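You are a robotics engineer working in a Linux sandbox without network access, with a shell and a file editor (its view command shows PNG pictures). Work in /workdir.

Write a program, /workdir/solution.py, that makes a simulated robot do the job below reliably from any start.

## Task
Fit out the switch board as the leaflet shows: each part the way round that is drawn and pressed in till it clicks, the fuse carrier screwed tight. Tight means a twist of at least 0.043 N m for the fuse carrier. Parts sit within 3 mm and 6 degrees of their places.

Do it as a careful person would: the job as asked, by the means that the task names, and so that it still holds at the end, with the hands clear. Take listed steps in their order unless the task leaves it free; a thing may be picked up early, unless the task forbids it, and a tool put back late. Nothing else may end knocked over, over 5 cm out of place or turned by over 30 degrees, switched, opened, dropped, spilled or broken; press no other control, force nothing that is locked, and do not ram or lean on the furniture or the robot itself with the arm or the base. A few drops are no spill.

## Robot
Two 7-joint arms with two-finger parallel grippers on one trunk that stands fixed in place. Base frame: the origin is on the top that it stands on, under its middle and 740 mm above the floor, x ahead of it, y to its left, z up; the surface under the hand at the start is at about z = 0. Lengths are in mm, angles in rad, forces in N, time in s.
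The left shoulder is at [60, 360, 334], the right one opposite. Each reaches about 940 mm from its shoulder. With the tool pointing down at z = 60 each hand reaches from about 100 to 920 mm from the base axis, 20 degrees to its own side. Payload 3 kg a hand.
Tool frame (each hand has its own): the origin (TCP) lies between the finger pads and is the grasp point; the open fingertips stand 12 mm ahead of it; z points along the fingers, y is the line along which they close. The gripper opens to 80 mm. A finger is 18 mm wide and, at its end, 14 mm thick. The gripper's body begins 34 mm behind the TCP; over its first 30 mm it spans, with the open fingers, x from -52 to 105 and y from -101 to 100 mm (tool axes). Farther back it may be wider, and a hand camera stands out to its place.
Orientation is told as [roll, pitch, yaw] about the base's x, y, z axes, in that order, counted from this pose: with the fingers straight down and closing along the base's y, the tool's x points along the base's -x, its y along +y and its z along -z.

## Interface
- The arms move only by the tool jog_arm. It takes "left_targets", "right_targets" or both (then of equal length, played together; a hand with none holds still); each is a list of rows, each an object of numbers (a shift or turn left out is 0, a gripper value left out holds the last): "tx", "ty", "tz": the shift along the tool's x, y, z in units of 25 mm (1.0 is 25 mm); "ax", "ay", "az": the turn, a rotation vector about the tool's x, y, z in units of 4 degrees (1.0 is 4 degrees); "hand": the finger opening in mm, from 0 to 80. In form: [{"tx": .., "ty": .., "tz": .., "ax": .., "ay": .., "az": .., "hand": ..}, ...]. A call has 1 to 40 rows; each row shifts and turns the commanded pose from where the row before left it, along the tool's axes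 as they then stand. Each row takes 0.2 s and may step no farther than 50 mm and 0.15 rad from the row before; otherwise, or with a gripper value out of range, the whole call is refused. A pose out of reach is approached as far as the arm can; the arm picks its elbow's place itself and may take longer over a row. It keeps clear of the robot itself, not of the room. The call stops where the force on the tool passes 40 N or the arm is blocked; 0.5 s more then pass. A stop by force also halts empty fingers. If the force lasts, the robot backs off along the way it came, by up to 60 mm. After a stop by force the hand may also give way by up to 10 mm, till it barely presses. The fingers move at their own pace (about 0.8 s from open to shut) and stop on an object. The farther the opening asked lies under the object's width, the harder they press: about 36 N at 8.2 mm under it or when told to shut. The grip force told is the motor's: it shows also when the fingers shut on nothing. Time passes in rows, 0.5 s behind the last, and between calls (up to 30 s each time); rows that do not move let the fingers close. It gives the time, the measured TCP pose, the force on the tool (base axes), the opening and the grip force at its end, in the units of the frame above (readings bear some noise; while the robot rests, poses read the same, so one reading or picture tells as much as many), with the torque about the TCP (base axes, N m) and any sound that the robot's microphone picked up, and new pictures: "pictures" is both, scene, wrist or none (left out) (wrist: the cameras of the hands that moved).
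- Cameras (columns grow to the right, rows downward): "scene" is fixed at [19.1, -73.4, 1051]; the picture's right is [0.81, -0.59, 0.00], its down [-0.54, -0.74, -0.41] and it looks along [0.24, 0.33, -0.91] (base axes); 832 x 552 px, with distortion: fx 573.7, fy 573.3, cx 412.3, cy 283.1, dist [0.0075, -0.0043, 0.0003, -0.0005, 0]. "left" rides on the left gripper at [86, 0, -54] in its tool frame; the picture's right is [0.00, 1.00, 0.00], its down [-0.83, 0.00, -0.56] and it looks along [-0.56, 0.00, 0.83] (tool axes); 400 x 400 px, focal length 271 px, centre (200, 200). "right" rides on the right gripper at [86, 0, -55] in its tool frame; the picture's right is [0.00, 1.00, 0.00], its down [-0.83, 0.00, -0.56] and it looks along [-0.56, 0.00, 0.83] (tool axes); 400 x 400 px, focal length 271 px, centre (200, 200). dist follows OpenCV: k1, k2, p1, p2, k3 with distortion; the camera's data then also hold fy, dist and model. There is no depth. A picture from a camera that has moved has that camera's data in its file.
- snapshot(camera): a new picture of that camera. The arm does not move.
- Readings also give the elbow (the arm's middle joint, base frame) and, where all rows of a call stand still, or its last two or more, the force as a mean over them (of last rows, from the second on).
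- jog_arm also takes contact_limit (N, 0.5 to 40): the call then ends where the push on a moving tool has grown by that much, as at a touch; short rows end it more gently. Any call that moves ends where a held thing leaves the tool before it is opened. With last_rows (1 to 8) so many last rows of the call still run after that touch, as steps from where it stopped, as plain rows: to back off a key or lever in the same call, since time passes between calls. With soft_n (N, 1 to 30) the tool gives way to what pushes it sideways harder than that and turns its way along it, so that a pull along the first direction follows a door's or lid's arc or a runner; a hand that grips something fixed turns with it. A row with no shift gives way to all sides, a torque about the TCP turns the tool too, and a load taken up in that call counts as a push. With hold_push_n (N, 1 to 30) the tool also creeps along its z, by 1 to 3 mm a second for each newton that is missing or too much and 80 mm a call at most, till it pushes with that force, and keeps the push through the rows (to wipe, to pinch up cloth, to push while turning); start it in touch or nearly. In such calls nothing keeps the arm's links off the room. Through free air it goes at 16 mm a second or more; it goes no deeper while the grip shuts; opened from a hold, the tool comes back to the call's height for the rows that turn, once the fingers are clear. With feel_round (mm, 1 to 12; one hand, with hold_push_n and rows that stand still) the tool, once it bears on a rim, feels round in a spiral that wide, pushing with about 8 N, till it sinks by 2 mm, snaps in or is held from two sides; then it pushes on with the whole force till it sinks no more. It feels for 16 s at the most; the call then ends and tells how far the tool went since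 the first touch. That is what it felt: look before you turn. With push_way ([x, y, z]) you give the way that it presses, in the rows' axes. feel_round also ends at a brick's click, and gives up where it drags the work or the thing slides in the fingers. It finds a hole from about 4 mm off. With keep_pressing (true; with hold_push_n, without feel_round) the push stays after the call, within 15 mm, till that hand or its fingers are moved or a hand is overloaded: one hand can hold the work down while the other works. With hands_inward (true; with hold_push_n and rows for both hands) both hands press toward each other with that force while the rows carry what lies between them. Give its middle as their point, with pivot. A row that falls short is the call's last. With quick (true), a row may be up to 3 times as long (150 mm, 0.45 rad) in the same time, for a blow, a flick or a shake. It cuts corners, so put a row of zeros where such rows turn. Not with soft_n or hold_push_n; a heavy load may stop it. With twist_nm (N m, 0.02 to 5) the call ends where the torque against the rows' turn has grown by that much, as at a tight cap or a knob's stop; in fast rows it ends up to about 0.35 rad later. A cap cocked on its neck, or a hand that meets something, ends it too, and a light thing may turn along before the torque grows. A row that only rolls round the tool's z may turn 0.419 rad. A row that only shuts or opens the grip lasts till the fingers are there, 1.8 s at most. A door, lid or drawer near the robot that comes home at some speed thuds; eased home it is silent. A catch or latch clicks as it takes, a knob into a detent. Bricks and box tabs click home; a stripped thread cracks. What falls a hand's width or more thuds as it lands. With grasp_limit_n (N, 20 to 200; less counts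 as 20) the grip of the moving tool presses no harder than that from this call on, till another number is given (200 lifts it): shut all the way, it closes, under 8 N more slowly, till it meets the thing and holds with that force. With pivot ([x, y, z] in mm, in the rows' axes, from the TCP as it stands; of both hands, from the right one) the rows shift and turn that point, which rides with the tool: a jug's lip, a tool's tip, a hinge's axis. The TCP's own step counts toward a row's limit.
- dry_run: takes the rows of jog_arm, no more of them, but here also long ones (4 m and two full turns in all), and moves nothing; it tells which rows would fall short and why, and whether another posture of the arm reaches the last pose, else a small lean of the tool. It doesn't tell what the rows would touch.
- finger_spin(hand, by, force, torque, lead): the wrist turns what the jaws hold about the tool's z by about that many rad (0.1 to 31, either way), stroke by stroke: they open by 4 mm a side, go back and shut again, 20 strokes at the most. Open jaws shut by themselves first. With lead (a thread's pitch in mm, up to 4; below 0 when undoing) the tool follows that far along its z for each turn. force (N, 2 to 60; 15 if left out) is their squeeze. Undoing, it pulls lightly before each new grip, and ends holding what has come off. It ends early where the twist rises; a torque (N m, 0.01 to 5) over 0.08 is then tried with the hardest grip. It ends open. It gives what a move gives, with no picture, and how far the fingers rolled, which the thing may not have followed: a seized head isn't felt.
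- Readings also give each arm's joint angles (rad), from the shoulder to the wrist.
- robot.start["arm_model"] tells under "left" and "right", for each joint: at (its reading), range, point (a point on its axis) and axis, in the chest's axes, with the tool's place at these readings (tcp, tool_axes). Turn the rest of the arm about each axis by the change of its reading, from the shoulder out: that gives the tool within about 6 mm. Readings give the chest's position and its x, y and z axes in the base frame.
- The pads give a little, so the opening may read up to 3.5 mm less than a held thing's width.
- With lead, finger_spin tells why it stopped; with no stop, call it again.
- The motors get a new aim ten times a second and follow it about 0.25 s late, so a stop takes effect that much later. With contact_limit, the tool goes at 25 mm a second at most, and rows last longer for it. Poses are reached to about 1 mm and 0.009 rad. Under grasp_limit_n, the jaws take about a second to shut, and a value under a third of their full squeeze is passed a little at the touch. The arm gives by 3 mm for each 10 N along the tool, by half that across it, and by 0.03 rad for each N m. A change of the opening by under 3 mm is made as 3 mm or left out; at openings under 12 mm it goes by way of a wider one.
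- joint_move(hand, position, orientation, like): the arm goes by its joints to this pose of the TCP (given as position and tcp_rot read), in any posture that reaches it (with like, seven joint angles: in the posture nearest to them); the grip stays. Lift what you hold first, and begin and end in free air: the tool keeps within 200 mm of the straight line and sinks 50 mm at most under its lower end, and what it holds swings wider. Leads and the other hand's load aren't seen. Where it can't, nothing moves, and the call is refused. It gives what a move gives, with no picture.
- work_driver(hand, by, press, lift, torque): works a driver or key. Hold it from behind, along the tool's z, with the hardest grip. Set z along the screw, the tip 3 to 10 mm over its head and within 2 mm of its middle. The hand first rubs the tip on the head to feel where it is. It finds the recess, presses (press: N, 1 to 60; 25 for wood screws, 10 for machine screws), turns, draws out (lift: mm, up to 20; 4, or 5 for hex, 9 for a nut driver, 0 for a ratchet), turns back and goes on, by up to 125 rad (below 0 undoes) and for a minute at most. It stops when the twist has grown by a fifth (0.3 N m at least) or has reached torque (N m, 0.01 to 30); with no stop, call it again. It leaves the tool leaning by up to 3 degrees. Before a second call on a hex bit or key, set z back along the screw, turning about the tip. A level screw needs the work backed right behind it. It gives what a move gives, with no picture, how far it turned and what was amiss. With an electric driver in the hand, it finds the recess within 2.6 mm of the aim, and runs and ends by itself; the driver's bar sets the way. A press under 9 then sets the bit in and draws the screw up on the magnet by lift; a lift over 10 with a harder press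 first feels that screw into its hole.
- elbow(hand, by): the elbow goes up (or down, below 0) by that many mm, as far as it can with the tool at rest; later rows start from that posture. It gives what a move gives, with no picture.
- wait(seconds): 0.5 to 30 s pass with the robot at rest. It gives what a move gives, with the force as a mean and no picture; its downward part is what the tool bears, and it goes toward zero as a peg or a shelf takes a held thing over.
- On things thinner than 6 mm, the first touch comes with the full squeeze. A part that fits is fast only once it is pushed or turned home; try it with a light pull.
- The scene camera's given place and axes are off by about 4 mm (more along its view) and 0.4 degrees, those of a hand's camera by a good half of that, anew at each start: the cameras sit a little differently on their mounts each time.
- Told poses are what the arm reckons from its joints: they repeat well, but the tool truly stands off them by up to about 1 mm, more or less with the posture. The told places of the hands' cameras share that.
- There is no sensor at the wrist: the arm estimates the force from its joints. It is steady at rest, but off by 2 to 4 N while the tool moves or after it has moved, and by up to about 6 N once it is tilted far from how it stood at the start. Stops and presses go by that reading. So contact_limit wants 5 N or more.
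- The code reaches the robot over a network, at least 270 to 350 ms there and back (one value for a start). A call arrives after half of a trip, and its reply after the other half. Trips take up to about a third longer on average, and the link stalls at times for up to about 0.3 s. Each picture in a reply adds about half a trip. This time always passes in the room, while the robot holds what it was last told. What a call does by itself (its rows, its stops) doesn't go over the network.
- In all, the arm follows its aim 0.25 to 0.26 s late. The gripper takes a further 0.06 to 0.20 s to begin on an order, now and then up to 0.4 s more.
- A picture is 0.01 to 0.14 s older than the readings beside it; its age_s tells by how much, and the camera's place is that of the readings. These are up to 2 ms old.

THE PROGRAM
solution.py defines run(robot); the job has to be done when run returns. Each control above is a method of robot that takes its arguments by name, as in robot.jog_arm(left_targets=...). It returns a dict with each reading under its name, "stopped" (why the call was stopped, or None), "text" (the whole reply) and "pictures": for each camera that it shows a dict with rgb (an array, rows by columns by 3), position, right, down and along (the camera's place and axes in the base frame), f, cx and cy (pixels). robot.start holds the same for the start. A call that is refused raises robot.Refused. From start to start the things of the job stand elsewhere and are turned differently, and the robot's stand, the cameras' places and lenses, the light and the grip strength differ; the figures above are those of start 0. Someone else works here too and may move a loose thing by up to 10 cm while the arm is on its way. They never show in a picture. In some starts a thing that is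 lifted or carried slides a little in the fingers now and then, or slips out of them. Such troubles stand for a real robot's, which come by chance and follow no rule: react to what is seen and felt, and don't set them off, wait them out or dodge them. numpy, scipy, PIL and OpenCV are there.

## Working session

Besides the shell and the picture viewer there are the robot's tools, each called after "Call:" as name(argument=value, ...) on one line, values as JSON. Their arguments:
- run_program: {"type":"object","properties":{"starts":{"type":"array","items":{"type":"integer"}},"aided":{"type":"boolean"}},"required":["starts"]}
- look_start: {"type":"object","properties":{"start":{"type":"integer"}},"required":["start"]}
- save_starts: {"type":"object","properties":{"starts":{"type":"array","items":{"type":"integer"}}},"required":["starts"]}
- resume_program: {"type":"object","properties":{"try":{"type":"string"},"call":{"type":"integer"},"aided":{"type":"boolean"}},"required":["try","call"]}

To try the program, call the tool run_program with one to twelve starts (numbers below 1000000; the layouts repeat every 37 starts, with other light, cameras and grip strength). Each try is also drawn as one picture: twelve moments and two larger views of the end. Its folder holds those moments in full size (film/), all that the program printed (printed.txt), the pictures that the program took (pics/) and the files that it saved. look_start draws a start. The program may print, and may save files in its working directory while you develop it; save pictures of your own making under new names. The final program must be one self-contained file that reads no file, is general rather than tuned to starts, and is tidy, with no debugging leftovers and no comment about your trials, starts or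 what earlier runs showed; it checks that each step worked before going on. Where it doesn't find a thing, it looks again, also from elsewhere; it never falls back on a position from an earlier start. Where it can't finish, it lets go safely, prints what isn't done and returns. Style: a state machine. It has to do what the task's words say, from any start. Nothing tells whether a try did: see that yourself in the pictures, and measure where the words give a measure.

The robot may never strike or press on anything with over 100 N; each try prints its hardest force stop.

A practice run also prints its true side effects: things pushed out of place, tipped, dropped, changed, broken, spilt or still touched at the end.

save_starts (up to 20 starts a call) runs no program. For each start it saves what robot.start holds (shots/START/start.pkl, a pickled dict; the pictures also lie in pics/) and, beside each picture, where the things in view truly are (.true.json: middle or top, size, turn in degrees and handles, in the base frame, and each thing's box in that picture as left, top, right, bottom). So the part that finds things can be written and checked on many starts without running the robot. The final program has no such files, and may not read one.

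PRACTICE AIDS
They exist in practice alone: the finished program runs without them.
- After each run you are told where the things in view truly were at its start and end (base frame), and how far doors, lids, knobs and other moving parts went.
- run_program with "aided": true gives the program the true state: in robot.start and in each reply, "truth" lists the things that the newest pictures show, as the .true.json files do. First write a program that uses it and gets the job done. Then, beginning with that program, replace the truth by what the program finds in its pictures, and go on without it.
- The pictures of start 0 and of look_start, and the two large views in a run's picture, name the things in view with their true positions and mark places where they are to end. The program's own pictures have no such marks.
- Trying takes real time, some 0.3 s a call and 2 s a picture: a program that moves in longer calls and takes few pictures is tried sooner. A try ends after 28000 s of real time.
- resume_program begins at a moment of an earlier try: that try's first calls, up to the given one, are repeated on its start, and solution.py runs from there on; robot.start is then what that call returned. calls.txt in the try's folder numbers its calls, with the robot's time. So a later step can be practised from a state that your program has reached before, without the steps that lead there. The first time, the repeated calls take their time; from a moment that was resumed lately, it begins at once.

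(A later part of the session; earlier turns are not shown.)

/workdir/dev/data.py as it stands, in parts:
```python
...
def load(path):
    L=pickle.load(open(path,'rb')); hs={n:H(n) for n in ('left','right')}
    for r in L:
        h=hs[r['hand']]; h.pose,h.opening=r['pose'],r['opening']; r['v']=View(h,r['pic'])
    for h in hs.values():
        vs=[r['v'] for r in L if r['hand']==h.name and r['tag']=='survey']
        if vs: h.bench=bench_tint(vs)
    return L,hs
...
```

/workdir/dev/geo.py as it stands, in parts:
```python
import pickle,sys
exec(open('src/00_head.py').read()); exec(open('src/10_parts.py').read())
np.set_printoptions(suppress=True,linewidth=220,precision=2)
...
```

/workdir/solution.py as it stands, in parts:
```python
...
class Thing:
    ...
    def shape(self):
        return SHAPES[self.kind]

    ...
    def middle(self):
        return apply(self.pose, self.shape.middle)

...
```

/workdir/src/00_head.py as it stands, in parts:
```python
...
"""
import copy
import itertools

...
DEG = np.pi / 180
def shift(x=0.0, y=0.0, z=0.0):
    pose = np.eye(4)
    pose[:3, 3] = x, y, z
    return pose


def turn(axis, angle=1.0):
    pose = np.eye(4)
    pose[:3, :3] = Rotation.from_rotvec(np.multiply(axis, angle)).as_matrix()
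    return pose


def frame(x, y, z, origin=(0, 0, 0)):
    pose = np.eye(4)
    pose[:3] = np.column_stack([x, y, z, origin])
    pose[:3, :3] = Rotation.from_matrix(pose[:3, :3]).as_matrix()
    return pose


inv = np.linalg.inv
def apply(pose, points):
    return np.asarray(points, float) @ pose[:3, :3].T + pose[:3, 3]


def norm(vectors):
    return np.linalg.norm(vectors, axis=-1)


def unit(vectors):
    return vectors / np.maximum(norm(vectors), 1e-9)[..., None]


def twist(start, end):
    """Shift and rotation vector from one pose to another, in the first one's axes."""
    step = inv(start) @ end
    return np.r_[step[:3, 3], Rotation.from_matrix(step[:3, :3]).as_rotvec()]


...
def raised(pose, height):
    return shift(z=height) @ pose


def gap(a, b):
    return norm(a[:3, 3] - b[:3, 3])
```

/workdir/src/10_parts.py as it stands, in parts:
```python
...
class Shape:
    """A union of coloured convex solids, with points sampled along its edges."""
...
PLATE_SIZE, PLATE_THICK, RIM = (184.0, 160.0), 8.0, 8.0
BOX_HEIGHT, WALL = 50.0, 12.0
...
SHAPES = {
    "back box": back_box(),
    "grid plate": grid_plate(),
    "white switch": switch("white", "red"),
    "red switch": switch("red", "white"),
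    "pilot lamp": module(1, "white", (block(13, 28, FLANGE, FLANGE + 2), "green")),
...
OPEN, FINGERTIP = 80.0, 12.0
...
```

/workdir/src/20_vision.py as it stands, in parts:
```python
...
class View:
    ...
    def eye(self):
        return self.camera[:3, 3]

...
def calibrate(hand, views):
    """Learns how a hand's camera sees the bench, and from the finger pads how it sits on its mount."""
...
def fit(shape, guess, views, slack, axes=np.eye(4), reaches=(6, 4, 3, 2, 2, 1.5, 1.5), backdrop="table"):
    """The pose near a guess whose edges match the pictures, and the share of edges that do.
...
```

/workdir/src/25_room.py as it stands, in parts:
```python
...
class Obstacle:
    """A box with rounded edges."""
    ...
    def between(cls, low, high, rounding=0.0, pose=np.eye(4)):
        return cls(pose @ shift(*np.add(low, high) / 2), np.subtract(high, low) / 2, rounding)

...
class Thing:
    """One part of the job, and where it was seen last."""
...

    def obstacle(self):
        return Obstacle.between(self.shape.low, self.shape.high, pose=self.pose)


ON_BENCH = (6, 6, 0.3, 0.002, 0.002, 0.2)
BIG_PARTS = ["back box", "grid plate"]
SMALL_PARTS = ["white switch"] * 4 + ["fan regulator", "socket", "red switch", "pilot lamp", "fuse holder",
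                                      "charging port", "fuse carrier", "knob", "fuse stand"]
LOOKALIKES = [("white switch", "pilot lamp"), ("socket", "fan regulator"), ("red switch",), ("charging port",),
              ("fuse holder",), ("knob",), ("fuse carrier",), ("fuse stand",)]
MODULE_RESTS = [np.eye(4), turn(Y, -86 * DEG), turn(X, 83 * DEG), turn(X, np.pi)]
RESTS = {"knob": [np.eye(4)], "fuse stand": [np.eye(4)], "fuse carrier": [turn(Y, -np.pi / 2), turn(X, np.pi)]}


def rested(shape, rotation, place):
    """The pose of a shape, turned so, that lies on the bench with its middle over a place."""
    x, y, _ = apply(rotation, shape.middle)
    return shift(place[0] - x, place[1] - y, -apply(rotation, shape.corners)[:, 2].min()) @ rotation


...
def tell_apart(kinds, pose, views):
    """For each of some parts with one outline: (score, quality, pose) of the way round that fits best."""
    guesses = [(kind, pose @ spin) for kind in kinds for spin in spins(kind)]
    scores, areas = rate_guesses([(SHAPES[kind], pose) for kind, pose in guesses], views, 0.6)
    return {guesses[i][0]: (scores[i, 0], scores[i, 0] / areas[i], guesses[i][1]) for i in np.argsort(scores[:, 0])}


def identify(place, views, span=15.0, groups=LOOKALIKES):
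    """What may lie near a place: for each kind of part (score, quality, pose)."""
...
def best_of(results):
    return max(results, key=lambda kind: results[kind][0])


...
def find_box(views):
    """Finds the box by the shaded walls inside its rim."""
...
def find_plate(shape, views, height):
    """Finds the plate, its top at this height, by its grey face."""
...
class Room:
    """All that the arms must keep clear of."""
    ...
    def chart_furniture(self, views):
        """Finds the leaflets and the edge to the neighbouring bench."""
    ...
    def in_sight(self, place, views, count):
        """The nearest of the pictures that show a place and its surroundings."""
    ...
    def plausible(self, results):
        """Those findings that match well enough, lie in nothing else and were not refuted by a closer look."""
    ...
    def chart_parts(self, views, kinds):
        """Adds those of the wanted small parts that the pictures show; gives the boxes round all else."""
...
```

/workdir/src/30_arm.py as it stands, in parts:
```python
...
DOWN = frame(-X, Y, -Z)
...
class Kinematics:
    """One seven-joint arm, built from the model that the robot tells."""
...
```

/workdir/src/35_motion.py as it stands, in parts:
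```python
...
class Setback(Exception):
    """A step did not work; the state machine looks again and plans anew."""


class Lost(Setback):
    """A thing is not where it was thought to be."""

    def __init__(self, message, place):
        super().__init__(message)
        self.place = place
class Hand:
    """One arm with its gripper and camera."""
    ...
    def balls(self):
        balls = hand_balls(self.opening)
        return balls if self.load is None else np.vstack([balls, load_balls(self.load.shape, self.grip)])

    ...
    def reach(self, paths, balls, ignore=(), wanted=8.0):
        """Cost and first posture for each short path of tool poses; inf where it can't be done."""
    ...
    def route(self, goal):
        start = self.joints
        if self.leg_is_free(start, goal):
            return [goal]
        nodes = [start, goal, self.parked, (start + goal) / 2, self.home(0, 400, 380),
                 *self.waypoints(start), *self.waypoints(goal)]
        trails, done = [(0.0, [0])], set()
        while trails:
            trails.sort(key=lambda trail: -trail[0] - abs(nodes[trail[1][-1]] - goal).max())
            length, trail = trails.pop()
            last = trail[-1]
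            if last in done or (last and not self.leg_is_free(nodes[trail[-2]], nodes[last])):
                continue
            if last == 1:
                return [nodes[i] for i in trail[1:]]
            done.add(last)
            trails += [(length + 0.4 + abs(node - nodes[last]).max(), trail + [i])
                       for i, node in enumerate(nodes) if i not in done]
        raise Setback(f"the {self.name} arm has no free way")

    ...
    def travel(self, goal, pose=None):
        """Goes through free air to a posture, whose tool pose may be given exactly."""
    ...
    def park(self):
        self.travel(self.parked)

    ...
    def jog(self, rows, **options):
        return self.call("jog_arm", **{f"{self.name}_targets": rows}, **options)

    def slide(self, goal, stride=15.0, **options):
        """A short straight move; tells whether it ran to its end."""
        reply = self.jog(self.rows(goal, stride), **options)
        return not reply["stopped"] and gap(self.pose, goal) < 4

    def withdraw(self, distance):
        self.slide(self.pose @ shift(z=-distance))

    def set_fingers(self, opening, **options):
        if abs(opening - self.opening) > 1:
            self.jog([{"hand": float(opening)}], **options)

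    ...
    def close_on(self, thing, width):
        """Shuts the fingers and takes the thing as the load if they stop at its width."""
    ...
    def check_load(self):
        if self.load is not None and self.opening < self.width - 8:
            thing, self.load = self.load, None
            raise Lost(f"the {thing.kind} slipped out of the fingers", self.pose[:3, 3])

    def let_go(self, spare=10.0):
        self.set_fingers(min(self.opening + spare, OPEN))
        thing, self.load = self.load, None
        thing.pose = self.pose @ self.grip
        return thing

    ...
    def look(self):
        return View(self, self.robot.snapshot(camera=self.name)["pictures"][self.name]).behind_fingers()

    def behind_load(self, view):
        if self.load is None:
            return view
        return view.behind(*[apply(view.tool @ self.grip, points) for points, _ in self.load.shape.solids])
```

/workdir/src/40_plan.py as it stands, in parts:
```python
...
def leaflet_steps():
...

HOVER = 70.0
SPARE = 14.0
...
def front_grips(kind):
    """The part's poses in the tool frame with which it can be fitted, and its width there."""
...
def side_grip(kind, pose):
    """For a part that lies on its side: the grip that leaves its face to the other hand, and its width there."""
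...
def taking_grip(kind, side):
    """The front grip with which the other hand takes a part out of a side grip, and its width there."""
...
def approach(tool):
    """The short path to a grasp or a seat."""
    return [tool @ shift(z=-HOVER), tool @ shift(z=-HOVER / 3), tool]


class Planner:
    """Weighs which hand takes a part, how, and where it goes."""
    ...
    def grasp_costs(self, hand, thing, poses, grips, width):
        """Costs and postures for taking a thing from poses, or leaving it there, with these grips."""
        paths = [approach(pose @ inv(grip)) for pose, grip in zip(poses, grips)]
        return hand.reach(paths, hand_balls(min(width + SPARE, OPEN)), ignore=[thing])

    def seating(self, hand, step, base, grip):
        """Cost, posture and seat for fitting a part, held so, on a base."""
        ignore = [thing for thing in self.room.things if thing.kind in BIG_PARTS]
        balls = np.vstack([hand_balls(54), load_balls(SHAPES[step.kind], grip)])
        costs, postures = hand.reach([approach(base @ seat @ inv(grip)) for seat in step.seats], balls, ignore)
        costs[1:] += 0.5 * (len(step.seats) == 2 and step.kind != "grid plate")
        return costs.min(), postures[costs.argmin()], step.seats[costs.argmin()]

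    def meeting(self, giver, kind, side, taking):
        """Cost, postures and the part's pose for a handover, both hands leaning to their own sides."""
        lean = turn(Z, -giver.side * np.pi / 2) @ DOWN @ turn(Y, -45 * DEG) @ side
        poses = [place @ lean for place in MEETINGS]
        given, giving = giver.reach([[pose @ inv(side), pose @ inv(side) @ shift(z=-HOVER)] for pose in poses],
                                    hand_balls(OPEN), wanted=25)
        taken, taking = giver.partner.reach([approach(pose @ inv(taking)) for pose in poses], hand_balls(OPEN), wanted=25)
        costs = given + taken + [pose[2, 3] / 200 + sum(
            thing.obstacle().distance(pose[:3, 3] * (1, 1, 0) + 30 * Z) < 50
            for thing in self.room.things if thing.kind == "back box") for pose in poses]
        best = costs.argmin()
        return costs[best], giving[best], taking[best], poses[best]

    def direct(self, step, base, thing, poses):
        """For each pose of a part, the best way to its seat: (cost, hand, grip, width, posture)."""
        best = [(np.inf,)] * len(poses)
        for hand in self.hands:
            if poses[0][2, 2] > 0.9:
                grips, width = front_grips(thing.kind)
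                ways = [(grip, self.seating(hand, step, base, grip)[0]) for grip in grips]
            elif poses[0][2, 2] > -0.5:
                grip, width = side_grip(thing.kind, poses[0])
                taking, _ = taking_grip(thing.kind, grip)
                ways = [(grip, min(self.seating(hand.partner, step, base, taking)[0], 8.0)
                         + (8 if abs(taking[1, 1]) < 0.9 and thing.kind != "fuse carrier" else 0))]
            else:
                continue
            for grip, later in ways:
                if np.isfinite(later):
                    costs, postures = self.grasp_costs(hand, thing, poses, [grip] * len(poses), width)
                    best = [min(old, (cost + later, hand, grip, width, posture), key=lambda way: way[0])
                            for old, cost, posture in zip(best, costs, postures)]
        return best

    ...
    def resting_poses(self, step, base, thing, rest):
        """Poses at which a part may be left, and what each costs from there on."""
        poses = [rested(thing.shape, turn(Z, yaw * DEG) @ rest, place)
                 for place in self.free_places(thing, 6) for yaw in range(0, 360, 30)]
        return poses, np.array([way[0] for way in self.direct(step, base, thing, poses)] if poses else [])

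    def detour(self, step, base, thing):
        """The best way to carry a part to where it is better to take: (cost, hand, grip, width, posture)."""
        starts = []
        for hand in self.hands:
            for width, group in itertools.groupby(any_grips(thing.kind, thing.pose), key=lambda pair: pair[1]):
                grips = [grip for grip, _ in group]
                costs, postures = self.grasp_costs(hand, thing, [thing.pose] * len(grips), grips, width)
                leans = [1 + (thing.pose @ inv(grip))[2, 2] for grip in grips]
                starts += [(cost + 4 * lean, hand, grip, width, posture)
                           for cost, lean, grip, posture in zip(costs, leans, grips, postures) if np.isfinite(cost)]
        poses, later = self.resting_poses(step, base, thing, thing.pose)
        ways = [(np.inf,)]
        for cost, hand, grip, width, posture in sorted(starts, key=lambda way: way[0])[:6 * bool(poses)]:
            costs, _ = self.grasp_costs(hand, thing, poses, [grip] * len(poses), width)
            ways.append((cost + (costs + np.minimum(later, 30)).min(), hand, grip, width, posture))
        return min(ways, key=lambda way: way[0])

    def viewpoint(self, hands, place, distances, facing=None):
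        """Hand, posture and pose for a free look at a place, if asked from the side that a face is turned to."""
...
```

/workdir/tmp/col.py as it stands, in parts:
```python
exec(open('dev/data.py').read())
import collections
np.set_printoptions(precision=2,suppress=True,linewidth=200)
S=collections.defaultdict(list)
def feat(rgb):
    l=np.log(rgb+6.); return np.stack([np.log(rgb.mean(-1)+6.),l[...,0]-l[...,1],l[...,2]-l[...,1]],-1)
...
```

```bash
cd /workdir && cat > src/50_job.py <<'EOF'
# ----------------------------------------------------------------------------
# The job
# ----------------------------------------------------------------------------

State = enum.Enum("State", "RISE SURVEY CHOOSE INSPECT FETCH HAND_OVER SET_DOWN INSERT PRESS SCREW VERIFY "
                           "RECOVER LOOK_AROUND FINISH END")

TOURS = {"right": [(360, -230, 0), (360, 0, 0), (240, -10, 180), (330, -200, 180)],
         "left": [(360, 210, 0), (360, 440, 0), (360, 670, 0), (330, 700, 180), (370, 480, 180), (350, 240, 180),
                  (240, 130, 180)]}
IN_FINGERS = (3, 0.4, 3, 0.01, 0.12, 0.01)
TOUCH, PUSH = 7.0, 28.0
TIGHT = 0.043
PATIENCE = 12


class Job:
    """The state machine. Each state is a method that gives the next state."""

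    def __init__(self, robot):
        readings = dict(robot.start)
        chest = frame(*readings["chest axes"], readings["chest position"])
        arms = {name: Kinematics(readings["arm_model"][name], chest) for name in TOURS}
        self.room = Room([arm.shoulder for arm in arms.values()], readings["pictures"]["scene"]["position"])
        self.hands = [Hand(name, arm, robot, readings, self.room) for name, arm in arms.items()]
        for hand, partner in zip(self.hands, self.hands[::-1]):
            hand.partner = partner
        self.planner = Planner(self.room, self.hands)
        self.steps, self.fitted = leaflet_steps(), []
        self.base = self.target = self.way = self.seat = self.purpose = self.worker = self.place = None
        self.setbacks = self.surveys = 0

    def work(self):
        state = State.RISE
        while state is not State.END:
            try:
                state = getattr(self, state.name.lower())()
            except Setback as setback:
                print(f"{state.name}: {setback}")
                self.setbacks += 1
                self.place = setback.place
                state = State.END if state is State.FINISH else State.RECOVER

    @property
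    def step(self):
        return self.steps[0]

    @property
    def holder(self):
        return next((hand for hand in self.hands if hand.load is not None), None)

    def go(self, hand, posture, pose):
        """Takes a hand to a pose, with the other arm out of its way."""
        self.worker = hand
        hand.partner.park()
        hand.travel(posture, pose)

    # Finding things

    def rise(self):
        for hand in self.hands:
            hand.slide(raised(hand.pose, 100), 40)
        return State.SURVEY

    def survey(self):
        views = []
        for hand in self.hands:
            own = []
            for x, y, heading in TOURS[hand.name]:
                poses = np.array([shift(x + dx, y, 245 + dz) @ turn(Z, (heading + 50 * self.surveys + yaw) * DEG) @ DOWN
                                  for dx, dz in ((0, 0), (-40, 0), (40, 0), (0, 50)) for yaw in (0, -25, 25)])
                costs, postures = hand.reach(poses[:, None], hand.balls(), wanted=20)
                best = (costs + np.arange(len(poses)) / 4).argmin()
                if np.isfinite(costs[best]):
                    self.go(hand, postures[best], poses[best])
                    own.append(hand.behind_load(hand.look()))
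            if hand.bench is None:
                calibrate(hand, own)
            views += own
        self.surveys += 1
        self.find_big_parts(views)
        if self.room.edge is None:
            self.room.chart_furniture(views)
        self.room.clutter = self.find_small_parts(views)
        return State.CHOOSE

    def look_around(self):
        views, hands = [], [self.holder] if self.holder else self.hands
        for yaw in (0, 120, 240):
            facing = turn(Z, (yaw + 50 * self.setbacks) * DEG)[:3, :3] @ (0.7, 0, 0.7)
            cost, hand, posture, pose = self.planner.viewpoint(hands, self.place * (1, 1, 0), (190, 240), facing)
            if np.isfinite(cost):
                self.go(hand, posture, pose)
                views.append(hand.behind_load(hand.look()))
        if views:
            self.find_big_parts(views)
            self.find_small_parts(views)
        return State.CHOOSE

    def find_big_parts(self, views):
        things = self.room.things
        if self.fitted:
            pose = find_plate(self.base.shape, views, BOX_HEIGHT + PLATE_THICK)
            self.base.pose = self.base.pose if pose is None else pose
            return
        found = {"back box": find_box(views)}
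        if not self.holder:
            found["grid plate"] = find_plate(SHAPES["grid plate"], views, PLATE_THICK + RIM)
        for kind, pose in found.items():
            if pose is not None:
                things[:] = [thing for thing in things if thing.kind != kind] + [Thing(kind, pose)]
        self.base = next((thing for thing in things if thing.kind == "back box"), None)

    def find_small_parts(self, views):
        """Drops the parts that are gone from their places and looks for all that are missing."""
        for thing in list(self.room.things):
            near = self.room.in_sight(thing.middle, views, 3)
            if thing.kind in SMALL_PARTS and near and not thing.follow(near):
                self.room.things.remove(thing)
        known = self.room.things + [hand.load for hand in self.hands if hand.load] + [step for step, _ in self.fitted]
        missing = collections.Counter(SMALL_PARTS) - collections.Counter(thing.kind for thing in known)
        return self.room.chart_parts(views, list(missing.elements()))

    def inspect(self):
        thing, views = self.target, []
        face = thing.pose[:3, 2]
        for facing in (face + 0.6 * Z, np.cross(Z, face) + (0.3, 0, 0.7)):
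            cost, hand, posture, pose = self.planner.viewpoint(self.hands, thing.middle, (80, 120, 170), unit(facing))
            if np.isfinite(cost):
                self.go(hand, posture, pose)
                views.append(hand.look())
        thing.sure = True
        results = self.room.plausible(identify(thing.middle, views)) if views else {}
        if views and not results:
            self.room.things.remove(thing)
            raise Setback(f"no {thing.kind} lies where it seemed to", thing.middle)
        if results:
            thing.become(best_of(results), results[best_of(results)][2])
        return State.CHOOSE

    # Deciding

    def choose(self):
        if not self.steps:
            return State.FINISH
        if self.base is None:
            raise Setback("the back box is not in sight")
        if self.holder:
            return self.purpose
        group = next((group for group in LOOKALIKES if self.step.kind in group), ())
        for thing in self.room.things:
            if thing.kind in group and not thing.sure:
                self.target = thing
                return State.INSPECT
        parts = [thing for thing in self.room.things if thing.kind == self.step.kind]
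        if not parts:
            raise Setback(f"no {self.step.kind} is in sight")
        self.way = min(self.planner.direct(self.step, self.base.pose, thing, [thing.pose])[0] for thing in parts)
        if self.way.cost > 6:
            self.way = min(self.way, *[self.planner.detour(self.step, self.base.pose, thing) for thing in parts])
        if not np.isfinite(self.way.cost):
            raise Setback(f"neither hand can take the {self.step.kind}", parts[0].middle)
        return State.FETCH

    # Handling

    def fetch(self):
        _, thing, hand, grip, width, posture, purpose = self.way
        planned = thing.pose @ inv(grip)
        self.go(hand, posture, approach(planned)[0])
        hand.set_fingers(min(width + SPARE, OPEN))
        for distance in (HOVER / 3, 0.0):
            if not thing.follow([hand.look()]):
                raise Setback(f"the {thing.kind} has moved", thing.middle)
            goal = thing.pose @ inv(grip)
            if gap(goal, planned) > 6 or norm(twist(goal, planned)[3:]) > 0.15:
                hand.slide(approach(planned)[0])
                return State.CHOOSE
            hand.ease(goal @ shift(z=-distance), f"the {thing.kind}")
        hand.close_on(thing, width)
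        self.room.things.remove(thing)
        self.rest, self.purpose = thing.pose, purpose
        hand.slide(approach(goal)[0])
        hand.check_load()
        return State.CHOOSE

    def hand_over(self):
        giver, taker, thing = self.holder, self.holder.partner, self.holder.load
        taking, width = taking_grip(thing.kind, giver.grip)
        cost, giving, posture, pose = self.planner.meeting(giver, thing.kind, giver.grip, taking)
        if not np.isfinite(cost):
            self.purpose = State.SET_DOWN
            raise Setback("the hands have no room to meet")
        self.go(giver, giving, pose @ inv(giver.grip))
        giver.measure_grip(giver.look())
        thing.pose = giver.pose @ giver.grip
        self.worker = taker
        taker.set_fingers(min(width + 18, OPEN))
        taker.travel(posture, approach(thing.pose @ inv(taking))[0])
        for distance in (HOVER / 3, 0.0):
            giver.check_load()
            view = taker.look()
            thing.pose, support = fit(thing.shape, thing.pose, [giver.behind_fingers_of(view)], (2, 1, 2, 0.01, 0.06, 0.01),
                                      giver.pose, backdrop=None)
            taker.ease(thing.pose @ inv(taking) @ shift(z=-distance), f"the {thing.kind}")
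        taker.close_on(thing, width)
        giver.let_go(22)
        giver.withdraw(HOVER)
        taker.check_load()
        group = next(group for group in LOOKALIKES if thing.kind in group)
        results = tell_apart(group, thing.pose, [view])
        thing.become(best_of(results), results[best_of(results)][2])
        taker.grip = inv(taker.pose) @ thing.pose
        self.rest = np.eye(4)
        fits = abs(taker.grip[1, 1]) > 0.9 or thing.kind == "fuse carrier"
        self.purpose = State.INSERT if fits and thing.kind == self.step.kind else State.SET_DOWN
        return State.CHOOSE

    def set_down(self):
        hand, thing = self.holder, self.holder.load
        step = next(step for step in self.steps if step.kind == thing.kind)
        poses, later = self.planner.resting_poses(step, self.base.pose, thing, self.rest)
        costs, postures = self.planner.grasp_costs(hand, thing, poses, [hand.grip] * len(poses), hand.opening)
        best = (costs + np.minimum(later, 30)).argmin()
        if not np.isfinite(costs[best]):
            raise Setback(f"there is no room to set the {thing.kind} down")
        self.go(hand, postures[best], approach(poses[best] @ inv(hand.grip))[0])
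        hand.measure_grip(hand.look())
        goal = poses[best] @ inv(hand.grip)
        hand.ease(goal @ shift(z=-4), "its place")
        hand.slide(raised(goal, -2), 1.5, contact_limit=5)
        self.room.things.append(hand.let_go())
        thing.pose = rested(thing.shape, poses[best], thing.middle)
        hand.slide(approach(goal)[0])
        return State.CHOOSE

    # Fitting

    def insert(self):
        hand, step = self.holder, self.step
        cost, posture, self.seat = self.planner.seating(hand, step, self.base.pose, hand.grip)
        if not np.isfinite(cost):
            return State.SET_DOWN

        def aim(height):
            return self.base.pose @ self.seat @ shift(z=height) @ inv(hand.grip)

        self.go(hand, posture, aim(HOVER))
        for height in (step.depth + 18, step.depth + 3, step.depth + 1):
            view = hand.look()
            hand.measure_grip(view)
            if not self.base.follow([hand.behind_load(view)]):
                raise Setback("the board has moved", self.base.middle)
            hand.ease(aim(height), "its seat")
        hand.sounds = ""
        hand.jog([{}] * 5, hold_push_n=PUSH if step.kind != "fuse carrier" else 8.0, feel_round=3.0)
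        print("short by", twist(hand.pose, aim(0)), hand.sounds)
        hand.check_load()
        if twist(hand.pose, aim(0))[2] > 0.6 * step.depth:
            raise Setback(f"the {step.kind} did not enter its seat")
        if step.kind == "fuse carrier":
            return State.SCREW
        hand.withdraw(0)
        hand.let_go(8)
        hand.withdraw(HOVER)
        return State.VERIFY if "click" in hand.sounds else State.PRESS

    def press(self):
        return State.VERIFY

    def screw(self):
        return State.FINISH

    def verify(self):
        step = self.steps.pop(0)
        self.fitted.append((step, self.seat))
        if step.kind == "grid plate":
            self.base.become("grid plate", self.base.pose @ self.seat)
        self.base.shape = board(self.fitted)
        self.setbacks = 0
        return State.CHOOSE

    # Trouble

    def recover(self):
        if self.setbacks > PATIENCE:
            return State.FINISH
        hand = self.worker
        if hand is not None and hand.pose[2, 3] < 170:
            hand.withdraw(50)
        if self.place is not None:
            return State.LOOK_AROUND
        return State.CHOOSE if self.holder else State.SURVEY

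    def finish(self):
        for step in self.steps:
            print(f"Not done: the {step.kind} is not fitted.")
        for hand in self.hands:
            hand.park()
        return State.END


def run(robot):
    Job(robot).work()
EOF
python3 - <<'EOF'
import re
def sub(path, old, new, count=1):
    s=open(path).read(); assert old in s,(path,old); open(path,'w').write(s.replace(old,new,count))
sub('src/00_head.py',"import copy\nimport itertools","import collections\nimport copy\nimport enum\nimport itertools")
sub('src/35_motion.py','''    """A step did not work; the state machine looks again and plans anew."""


class Lost(Setback):
    """A thing is not where it was thought to be."""

    def __init__(self, message, place):
''','''    """A step did not work; the state machine looks again, round a place if one is given, and plans anew."""

    def __init__(self, message, place=None):
''')
sub('src/35_motion.py','raise Lost(','raise Setback(')
sub('src/35_motion.py','''    def withdraw(self''','''    def ease(self, goal, toward):
        """A short straight move that must touch nothing."""
        if not self.slide(goal, 5.0, contact_limit=TOUCH):
            raise Setback(f"the {self.name} hand touched something on its way to {toward}", goal[:3, 3])

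    def withdraw(self''')
sub('src/35_motion.py','''    def behind_load(self, view):''','''    def measure_grip(self, view):
        """Finds how the load has shifted in the fingers."""
        pose, support = fit(self.load.shape, view.tool @ self.grip, [view], IN_FINGERS, view.tool, backdrop=None)
        if support > 0.3:
            self.grip = inv(view.tool) @ pose

    def behind_fingers_of(self, view):
        return view

    def behind_load(self, view):''')
sub('src/25_room.py','''    def obstacle(self):
        return Obstacle.between(self.shape.low, self.shape.high, pose=self.pose)
''','''    def obstacle(self):
        return Obstacle.between(self.shape.low, self.shape.high, pose=self.pose)

    def become(self, kind, pose):
        self.kind, self.shape, self.pose = kind, SHAPES[kind], pose

    def follow(self, views):
        """Refines its pose; tells whether the pictures show it there."""
        pose, support = fit(self.shape, self.pose, views, ON_BENCH, reaches=(8, 6, 4, 3, 2, 1.5, 1.5))
        if self.kind in SMALL_PARTS:
            _, quality, turned = tell_apart([self.kind], pose, views)[self.kind]
            pose = turned if pose[2, 2] > 0.9 else pose
            support *= quality > 0.3
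        if support > 0.35:
            self.pose = pose
        return support > 0.35
''')
sub('src/40_plan.py','''HOVER = 70.0''','''def board(fitted):
    """The shape of the box with all that is fitted, in the plate's frame."""
    solids = [(points - (0, 0, BOX_HEIGHT + PLATE_THICK), paint) for points, paint in SHAPES["back box"].solids]
    solids += SHAPES["grid plate"].solids[4:]
    for step, seat in fitted[1:]:
        solids += [(apply(seat, points), paint) for points, paint in SHAPES[step.kind].solids if points[:, 2].max() > 0]
    return Shape(solids, spacing=3.0)


class Way(collections.namedtuple("Way", "cost thing hand grip width posture purpose", defaults=[None] * 6)):
    """How a part is to be taken, and what is to be done with it next."""

    def __lt__(self, other):
        return self.cost < other.cost


HOVER = 70.0''')
s=open('src/40_plan.py').read()
s=s.replace('''best way to its seat: (cost, hand, grip, width, posture)."""
        best = [(np.inf,)] * len(poses)''','''best way to its seat."""
        best = [Way(np.inf)] * len(poses)''')
s=s.replace('''                grips, width = front_grips(thing.kind)
                ways''','''                (grips, width), purpose = front_grips(thing.kind), State.INSERT
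                ways''')
s=s.replace('''                grip, width = side_grip(thing.kind, poses[0])''','''                (grip, width), purpose = side_grip(thing.kind, poses[0]), State.HAND_OVER''')
s=s.replace('''min(old, (cost + later, hand, grip, width, posture), key=lambda way: way[0])''','''min(old, Way(cost + later, thing, hand, grip, width, posture, purpose))''')
s=s.replace('''better to take: (cost, hand, grip, width, posture)."""''','''better to take."""''')
s=s.replace('''starts += [(cost + 4 * lean, hand, grip, width, posture)''','''starts += [Way(cost + 4 * lean, thing, hand, grip, width, posture, State.SET_DOWN)''')
s=s.replace('''        ways = [(np.inf,)]
        for cost, hand, grip, width, posture in sorted(starts, key=lambda way: way[0])[:6 * bool(poses)]:
            costs, _ = self.grasp_costs(hand, thing, poses, [grip] * len(poses), width)
            ways.append((cost + (costs + np.minimum(later, 30)).min(), hand, grip, width, posture))
        return min(ways, key=lambda way: way[0])''','''        ways = [Way(np.inf)]
        for way in sorted(starts)[:6 * bool(poses)]:
            costs, _ = self.grasp_costs(way.hand, thing, poses, [way.grip] * len(poses), way.width)
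            ways.append(way._replace(cost=way.cost + 1 + (costs + np.minimum(later, 30)).min()))
        return min(ways)''')
s=s.replace('way[0] for way in self.direct','way.cost for way in self.direct')
s=s.replace('thing.kind == "back box") for pose','thing.kind in BIG_PARTS) for pose')
open('src/40_plan.py','w').write(s)
EOF
python3 - <<'EOF'
import json,glob
for s in range(25):
    f=f'/workdir/shots/{s}/pics'
    T={}
    for j in glob.glob(f+'/*.true.json'):
        d=json.load(open(j)); d=d if isinstance(d,list) else d.get('things',d)
        for t in d:
            if t['name'] in('wooden back box','grid plate'): T[t['name']]=(t['centre'][:2],t['yaw'],t.get('size'))
    print(s,T.get('wooden back box'),T.get('grid plate'))
EOF
```

```text
0 ([312.0, 211.0], -82.0, [184.0, 160.0, 50.0]) ([419.0, 453.0], -75.0, [184.0, 160.0, 16.0])
1 ([412.0, 217.0], -176.0, [184.0, 160.0, 50.0]) ([418.0, 426.0], 10.0, [184.0, 160.0, 16.0])
2 ([364.0, 129.0], -90.0, [184.0, 160.0, 50.0]) ([429.0, 339.0], -98.0, [184.0, 160.0, 16.0])
3 ([365.0, 120.0], 93.0, [184.0, 160.0, 50.0]) ([388.0, 391.0], -87.0, [184.0, 160.0, 16.0])
4 ([345.0, 261.0], -95.0, [184.0, 160.0, 50.0]) ([434.0, 494.0], 78.0, [184.0, 160.0, 16.0])
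5 ([357.0, 441.0], -87.0, [184.0, 160.0, 50.0]) ([403.0, 686.0], -72.0, [184.0, 160.0, 16.0])
6 ([413.0, 530.0], 178.0, [184.0, 160.0, 50.0]) ([450.0, 772.0], -89.0, [184.0, 160.0, 16.0])
7 ([308.0, 80.0], -90.0, [184.0, 160.0, 50.0]) ([404.0, 370.0], 176.0, [184.0, 160.0, 16.0])
8 ([358.0, 112.0], -80.0, [184.0, 160.0, 50.0]) ([435.0, 378.0], 94.0, [184.0, 160.0, 16.0])
9 ([415.0, 456.0], -2.0, [184.0, 160.0, 50.0]) ([422.0, 672.0], -77.0, [184.0, 160.0, 16.0])
10 ([420.0, 131.0], 177.0, [184.0, 160.0, 50.0]) ([402.0, 392.0], 75.0, [184.0, 160.0, 16.0])
11 ([284.0, 92.0], -105.0, [184.0, 160.0, 50.0]) ([347.0, 318.0], 173.0, [184.0, 160.0, 16.0])
12 ([348.0, 87.0], 87.0, [184.0, 160.0, 50.0]) ([354.0, 303.0], -86.0, [184.0, 160.0, 16.0])
13 ([357.0, 197.0], 90.0, [184.0, 160.0, 50.0]) ([423.0, 430.0], -93.0, [184.0, 160.0, 16.0])
14 ([287.0, 70.0], -180.0, [184.0, 160.0, 50.0]) ([348.0, 280.0], -97.0, [184.0, 160.0, 16.0])
15 ([240.0, 342.0], -92.0, [184.0, 160.0, 50.0]) ([392.0, 567.0], -83.0, [184.0, 160.0, 16.0])
16 ([378.0, 323.0], -92.0, [184.0, 160.0, 50.0]) ([449.0, 548.0], -88.0, [184.0, 160.0, 16.0])
17 ([358.0, 230.0], -90.0, [184.0, 160.0, 50.0]) ([422.0, 544.0], 178.0, [184.0, 160.0, 16.0])
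18 ([354.0, 451.0], -90.0, [184.0, 160.0, 50.0]) ([391.0, 677.0], -85.0, [184.0, 160.0, 16.0])
19 ([358.0, 430.0], -90.0, [184.0, 160.0, 50.0]) ([423.0, 646.0], -87.0, [184.0, 160.0, 16.0])
20 ([358.0, 130.0], -90.0, [184.0, 160.0, 50.0]) ([421.0, 353.0], -96.0, [184.0, 160.0, 16.0])
21 ([382.0, 201.0], 84.0, [184.0, 160.0, 50.0]) ([402.0, 427.0], 9.0, [184.0, 160.0, 16.0])
22 ([278.0, 101.0], -87.0, [184.0, 160.0, 50.0]) ([365.0, 428.0], -91.0, [184.0, 160.0, 16.0])
23 ([366.0, 88.0], -95.0, [184.0, 160.0, 50.0]) ([405.0, 312.0], -81.0, [184.0, 160.0, 16.0])
24 ([358.0, 124.0], -90.0, [184.0, 160.0, 50.0]) ([417.0, 361.0], -83.0, [184.0, 160.0, 16.0])
```

```bash
cd /workdir && ls runs/008_start1/pics | head -12; ls runs/008_start1/pics | wc -l; cat runs/008_start1/pics/*.json | head -c 900; echo; df -h /workdir /tmp | cat; du -sh runs; head -12 runs/008_start1/calls.txt
```

```text
000_left.json
000_left.png
000_right.json
000_right.png
000_scene.json
000_scene.png
005_right.json
005_right.png
007_right.json
007_right.png
010_right.json
010_right.png
38
{"position": [419.0, 445.1, 321.7], "right": [-0.0014, 1.0, 0.0006], "down": [0.8271, 0.0007, 0.5621], "along": [0.5621, 0.0014, -0.8271], "f": 271.0, "cx": 200.0, "cy": 200.0, "age_s": 0.052}{"position": [536.9, -90.1, 359.2], "right": [-0.0011, 1.0, 0.0005], "down": [0.827, 0.0006, 0.5621], "along": [0.5621, 0.0011, -0.827], "f": 271.0, "cx": 200.0, "cy": 200.0, "age_s": 0.044}{"position": [120.1, 69.2, 1036.9], "right": [0.2449, -0.9695, 0.0], "down": [-0.955, -0.2412, -0.1727], "along": [0.1674, 0.0423, -0.985], "f": 615.5, "cx": 412.3, "cy": 283.1, "fy": 615.0, "dist": [0.0075, -0.0043, 0.0003, -0.0005, 0], "model": "radial", "age_s": 0.046}{"position": [439.6, -172.2, 139.0], "right": [-0.7883, -0.6153, 0.0009],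 "down": [-0.5084, 0.6521, 0.5623], "along": [-0.3465, 0.4429, -0.827], "f": 271.0, "cx": 200.0, "cy": 200.0, "age_s": 0.035}{"position": [440.2, -172.2, 69.9], "right": [-0
Filesystem      Size  Used Avail Use% Mounted on
/dev/vda        252G  1.7G   80G   3% /
/dev/vda        252G  1.7G   80G   3% /
223M	runs
1 1.9 s joint_move
2 5.8 s joint_move
3 7.1 s jog_arm
4 7.4 s snapshot
5 9.4 s jog_arm
6 9.8 s snapshot
7 11.9 s jog_arm
8 12.3 s snapshot
9 13.9 s jog_arm
10 14.3 s snapshot
11 17.7 s joint_move
12 18.1 s snapshot
```

```bash
cd /workdir && cat > dev/trace.py <<'EOF'


# ---- development tracing ----
import pickle, io, base64, zlib, time, traceback
np.set_printoptions(suppress=True, linewidth=200, precision=2)
G = globals()
class _P(pickle.Pickler):
    def persistent_id(s, o):
        if isinstance(o, _R): return 'robot'
        if isinstance(o, State): return 'state ' + o.name
        if isinstance(o, type) and G.get(o.__name__) is o: return 'cls ' + o.__name__
        if isinstance(o, Shape):
            for k, v in SHAPES.items():
                if v is o: return 'shape ' + k
        if isinstance(o, dict) and 'rgb' in o: return 'none'
class _U(pickle.Unpickler):
    robot = None
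    def persistent_load(s, p):
        a, _, b = p.partition(' ')
        return {'robot': lambda: s.robot, 'state': lambda: State[b], 'cls': lambda: G[b], 'shape': lambda: SHAPES[b], 'none': lambda: None}[a]()
def dumps(o):
    f = io.BytesIO(); _P(f).dump(o); return zlib.compress(f.getvalue())
def loads(b, robot=None):
    u = _U(io.BytesIO(zlib.decompress(b))); u.robot = robot; return u.load()
class _R:
    def __init__(s, robot): s.r, s.n, s.start, s.Refused, s.truth, s.state, s.looks, s.saves, s.clock = robot, 0, robot.start, robot.Refused, None, '', [], {}, 0
    def __getattr__(s, name):
        def call(**kw):
            s.n += 1
            r = getattr(s.r, name)(**kw)
            s.truth = r.get('truth'); s.clock = r.get('clock', s.clock)
            if name != 'snapshot':
                odd = {k: v for k, v in r.items() if k not in ('text', 'pictures', 'truth', 'clock', 'stopped') and not k.startswith(('left_', 'right_', 'chest', 'stopped in'))}
                if odd or r.get('stopped') or 'hold_push_n' in kw or name not in ('jog_arm', 'joint_move'):
                    h = kw.get('hand') or ('left' if 'left_targets' in kw else 'right')
                    print('   #%d' % s.n, name, str(r.get('stopped'))[:90], odd, 'F', r.get(h + '_force'), 'w', r.get(h + '_gripper_width'))
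            return r
        return call
def true_near(robot, p):
    T = [t for t in robot.truth or [] if norm(np.array(t['centre']) - p) < 25]
    return [(t['name'], (np.array(t['centre']) - p).round(1).tolist(), t['yaw'], t.get('tilt')) for t in T]
def install(job, R):
    look, follow, grip = Hand.look, Thing.follow, Hand.measure_grip
    def _look(h):
        v = look(h)
        R.looks.append(dict(n=R.n, hand=h.name, state=R.state, pose=h.pose, opening=h.opening, mount=h.mount, bench=h.bench, truth=R.truth,
                            load=h.load and h.load.kind, grip=h.grip, step=job.steps and job.steps[0].kind, done=len(job.fitted)))
        return v
    def _follow(t, views, *a, **k):
        p = t.pose; n0 = len(FITS); ok = follow(t, views, *a, **k); d = twist(p, t.pose)
        print('   #%d follow' % R.n, t.kind, ok, np.array(FITS[n0:]), (t.pose - p)[:3, 3], '%.1f' % (norm(d[3:]) / DEG), true_near(R, t.middle) if VERBOSE else '')
        return ok
    def _grip(h, *a, **k):
        p = h.grip; n0 = len(FITS); r = grip(h, *a, **k); d = twist(np.eye(4), h.grip @ inv(p))
        print('   #%d grip' % R.n, np.array(FITS[n0:]), (h.grip - p)[:3, 3], d[3:] / DEG)
        return r
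    f0, t0 = G['fit'], G['tell_apart']
    def _fit(*a, **k):
        r = f0(*a, **k); FITS.append(r[1]); return r
    def _tell(*a, **k):
        r = t0(*a, **k); FITS.append(-max(x[1] for x in r.values())); return r
    G['fit'], G['tell_apart'] = _fit, _tell
    Hand.look, Thing.follow, Hand.measure_grip = _look, _follow, _grip
    for st in State:
        if st is State.END: continue
        def wrap(fn, st=st):
            def go(self):
                R.state = st.name; R.saves[R.n, st.name] = dumps(self); c = time.process_time(); n0 = len(FITS)
                if st is not State.CHOOSE: print('#%d %.0fs %s %s' % (R.n, R.clock, st.name, self.steps[0].kind if self.steps else ''))
                if STOP and (st.name, len(self.fitted)) == STOP: return State.END
                out = fn(self)
                if st is State.CHOOSE and out is State.FETCH:
                    w = self.way; print('   way %.1f' % w.cost, w.thing.kind, w.thing.middle.round(), w.hand.name, w.purpose.name, 'cpu %.1f' % (time.process_time() - c))
                if st is State.HAND_OVER: print('   fits', np.array(FITS[n0:]))
                if st in (State.SURVEY, State.LOOK_AROUND, State.INSPECT):
                    print('   things', '; '.join('%s%s %d,%d' % (t.kind, '' if t.sure else '?', *t.middle[:2]) for t in self.room.things), 'clutter', len(self.room.clutter))
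                return out
            return go
        setattr(Job, st.name.lower(), wrap(getattr(Job, st.name.lower())))
FITS, VERBOSE = [], True
def run(robot):
    R = _R(robot)
    if RESUME:
        R.n, first, blob = RESUME
        job = loads(base64.b64decode(blob), R); job.hands[0].readings.update(robot.start)
    else:
        job, first = Job(R), 'RISE'
    install(job, R)
    if first != 'RISE': Job.rise = lambda self: State[first]
    try:
        HOOK(job, R) if HOOK else job.work()
    except Exception:
        traceback.print_exc(); print(traceback.format_exc()[-900:])
    finally:
        R.saves[R.n, 'LAST'] = dumps(job)
        pickle.dump((R.looks, R.saves), open('log.pkl', 'wb'))
        print('END #%d %.0fs fitted %d cpu %.0f' % (R.n, R.clock, len(job.fitted), time.process_time()))
EOF
cat > dev/mk.py <<'EOF'
"""mk.py [stop=STATE,n] [resume=run,call,STATE] [hook=file]"""
import sys,glob,pickle,base64
a=dict(x.split('=') for x in sys.argv[1:])
s=''.join(open(f).read() for f in sorted(glob.glob('/workdir/src/*.py')))+open('/workdir/dev/trace.py').read()
stop=a.get('stop'); s+='STOP = %r\n'%((stop.split(',')[0],int(stop.split(',')[1])) if stop else None,)
res=None
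if 'resume' in a:
    run,n,st=a['resume'].split(','); saves=pickle.load(open(glob.glob(f'/workdir/runs/{run}*/log.pkl')[0],'rb'))[1]
    res=(int(n),st,base64.b64encode(saves[int(n),st]).decode())
s+='RESUME = %r\nHOOK = None\n'%(res,)
if 'hook' in a: s+=open(a['hook']).read()
open('/workdir/solution.py','w').write(s); compile(s,'solution.py','exec')
EOF
python3 dev/mk.py stop=FETCH,2
```

```text
(no output)
```

Call:
run_program(starts=[0], aided=true)

```text
start 0: the program ran to its end; ended at 364 s after 177 calls; force stops 0; side effects: none; picture: runs/011_start0/film.png
truly, at the start (base frame, mm): wooden back box middle [312.0, 211.0, 25.0], turned -82.0 degrees; grid plate middle [419.0, 453.0, 8.0], turned -75.0 degrees; white switch middle [458.0, -55.0, 11.0], turned 30.0 degrees; white switch middle [205.0, 26.0, 11.0], turned 102.0 degrees; white switch middle [185.0, -92.0, 11.0], turned 137.0 degrees; white switch middle [552.0, -16.0, 11.0], turned 38.0 degrees; fan regulator middle [458.0, 170.0, 22.0], turned -100.0 degrees; socket module middle [377.0, 5.0, 16.0], turned -74.0 degrees; red switch middle [108.0, -40.0, 11.0], turned -10.0 degrees; pilot lamp middle [94.0, 231.0, 11.0], turned -98.0 degrees; fuse holder middle [304.0, -101.0, 11.0], turned -95.0 degrees; charging port middle [482.0, 294.0, 11.0], turned 47.0 degrees; fuse carrier middle [233.0, 427.0, 8.0], turned -14.0 degrees; drive middle [382.0, 695.0, 58.0], turned -180.0 degrees; leaflet middle [647.0, 287.0, 133.0], turned -88.0 degrees; fuse stand middle [263.0, 485.0, 12.0], turned -90.0 degrees
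truly, at the end (base frame, mm): wooden back box middle [309.0, 212.0, 25.0], turned -81.0 degrees; grid plate middle [309.0, 212.0, 50.0], turned -81.0 degrees; white switch middle [337.0, 276.0, 54.0], turned -81.0 degrees; white switch middle [205.0, 26.0, 11.0], turned 102.0 degrees; white switch middle [185.0, -92.0, 11.0], turned 137.0 degrees; white switch middle [552.0, -16.0, 11.0], turned 38.0 degrees; fan regulator middle [458.0, 170.0, 22.0], turned -100.0 degrees; socket module middle [377.0, 5.0, 16.0], turned -74.0 degrees; red switch middle [108.0, -40.0, 11.0], turned -10.0 degrees; pilot lamp middle [94.0, 231.0, 11.0], turned -98.0 degrees; fuse holder middle [304.0, -101.0, 11.0], turned -95.0 degrees; charging port middle [482.0, 294.0, 11.0], turned 47.0 degrees; fuse carrier middle [233.0, 427.0, 8.0], turned -14.0 degrees; fuse stand middle [263.0, 485.0, 12.0], turned -90.0 degrees; leaflet middle [647.0, 287.0, 133.0], turned -88.0 degrees; drive middle [382.0, 695.0, 58.0], turned -180.0 degrees
None {"right joints allow a turn about the tool's z of": [4.363, -1.222]} F [-3.9, 2.9, 0.4] w 63.9
   #161 jog_arm None {"right joints allow a turn about the tool's z of": [4.363, -1.222]} F [-2.4, 2.2, 1.3] w 63.9
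   #162 jog_arm None {"right joints allow a turn about the tool's z of": [4.363, -1.222]} F [-2.4, 2.1, 1.5] w 45.1
   #163 jog_arm None {"left joints allow a turn about the tool's z of": [1.222, -4.363]} F [-2.4, 3.0, 1.4] w 62.1
   #164 jog_arm None {"left joints allow a turn about the tool's z of": [1.222, -4.363]} F [-1.7, 1.6, 2.1] w 62.1
   fits [ 0.58  0.66  0.64 -0.5 ]
#164 338s INSERT white switch
   #168 grip [0.62] [-2.34  0.17  2.56] [ 0.11 -0.16 -0.03]
   #168 follow grid plate True [0.82] [-0.27 -0.69 -0.71] 0.2 [('wooden back box', [-0.0, -0.1, -4.1], -81.0, 0), ('grid plate', [-0.0, -0.1, 20.9], -81.0, 0)]
   #169 jog_arm None {"right joints allow a turn about the tool's z of": [5.934, -0.349]} F [-2.0, -0.6, -0.1] w 45.1
   #170 grip [0.63] [ 0.38  0.08 -0.21] [ 0.14  0.35 -0.16]
   #170 follow grid plate True [0.83] [-0.17 -0.   -0.16] 0.1 [('wooden back box', [0.2, -0.1, -4.0], -81.0, 0), ('grid plate', [0.2, -0.1, 21.0], -81.0, 0)]
   #171 jog_arm None {"right joints allow a turn about the tool's z of": [5.934, -0.349]} F [-3.1, 2.7, 2.2] w 45.1
   #172 grip [0.65] [-0.1   0.24  0.21] [ 0.09  0.18 -0.13]
   #172 follow grid plate True [0.85] [ 0.15 -0.    0.16] 0.0 [('wooden back box', [0.0, -0.1, -4.1], -81.0, 0), ('grid plate', [0.0, -0.1, 20.9], -81.0, 0)]
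   #173 jog_arm None {"right joints allow a turn about the tool's z of": [5.934, -0.349]} F [-2.7, 1.6, 0.2] w 45.1
   #174 jog_arm stopped in row 5 (right hand): it sank and bears again, or is held from two sides; the com {"right joints allow a turn about the tool's z of": [5.934, -0.349], 'the right tool went since the first touch': [0.5, -0.3, -13.6], 'heard': 'snap'} F [-2.5, -0.5, 2.7] w 45.1
short by [ 0.22 -0.59  1.34 -0.01  0.    0.  ] snap
   #175 jog_arm None {"right joints allow a turn about the tool's z of": [5.934, -0.349]} F [-1.9, -1.0, 2.0] w 45.1
   #176 jog_arm None {"right joints allow a turn about the tool's z of": [5.934, -0.349]} F [-1.6, 1.0, 1.7] w 53.1
   #177 jog_arm None {"right joints allow a turn about the tool's z of": [5.76, -0.349]} F [-2.3, 1.4, -1.9] w 53.1
#177 364s PRESS white switch
#177 364s VERIFY white switch
   way 0.5 white switch [551. -14.  11.] left HAND_OVER cpu 0.2
#177 364s FETCH white switch
END #177 364s fitted 2 cpu 34
```

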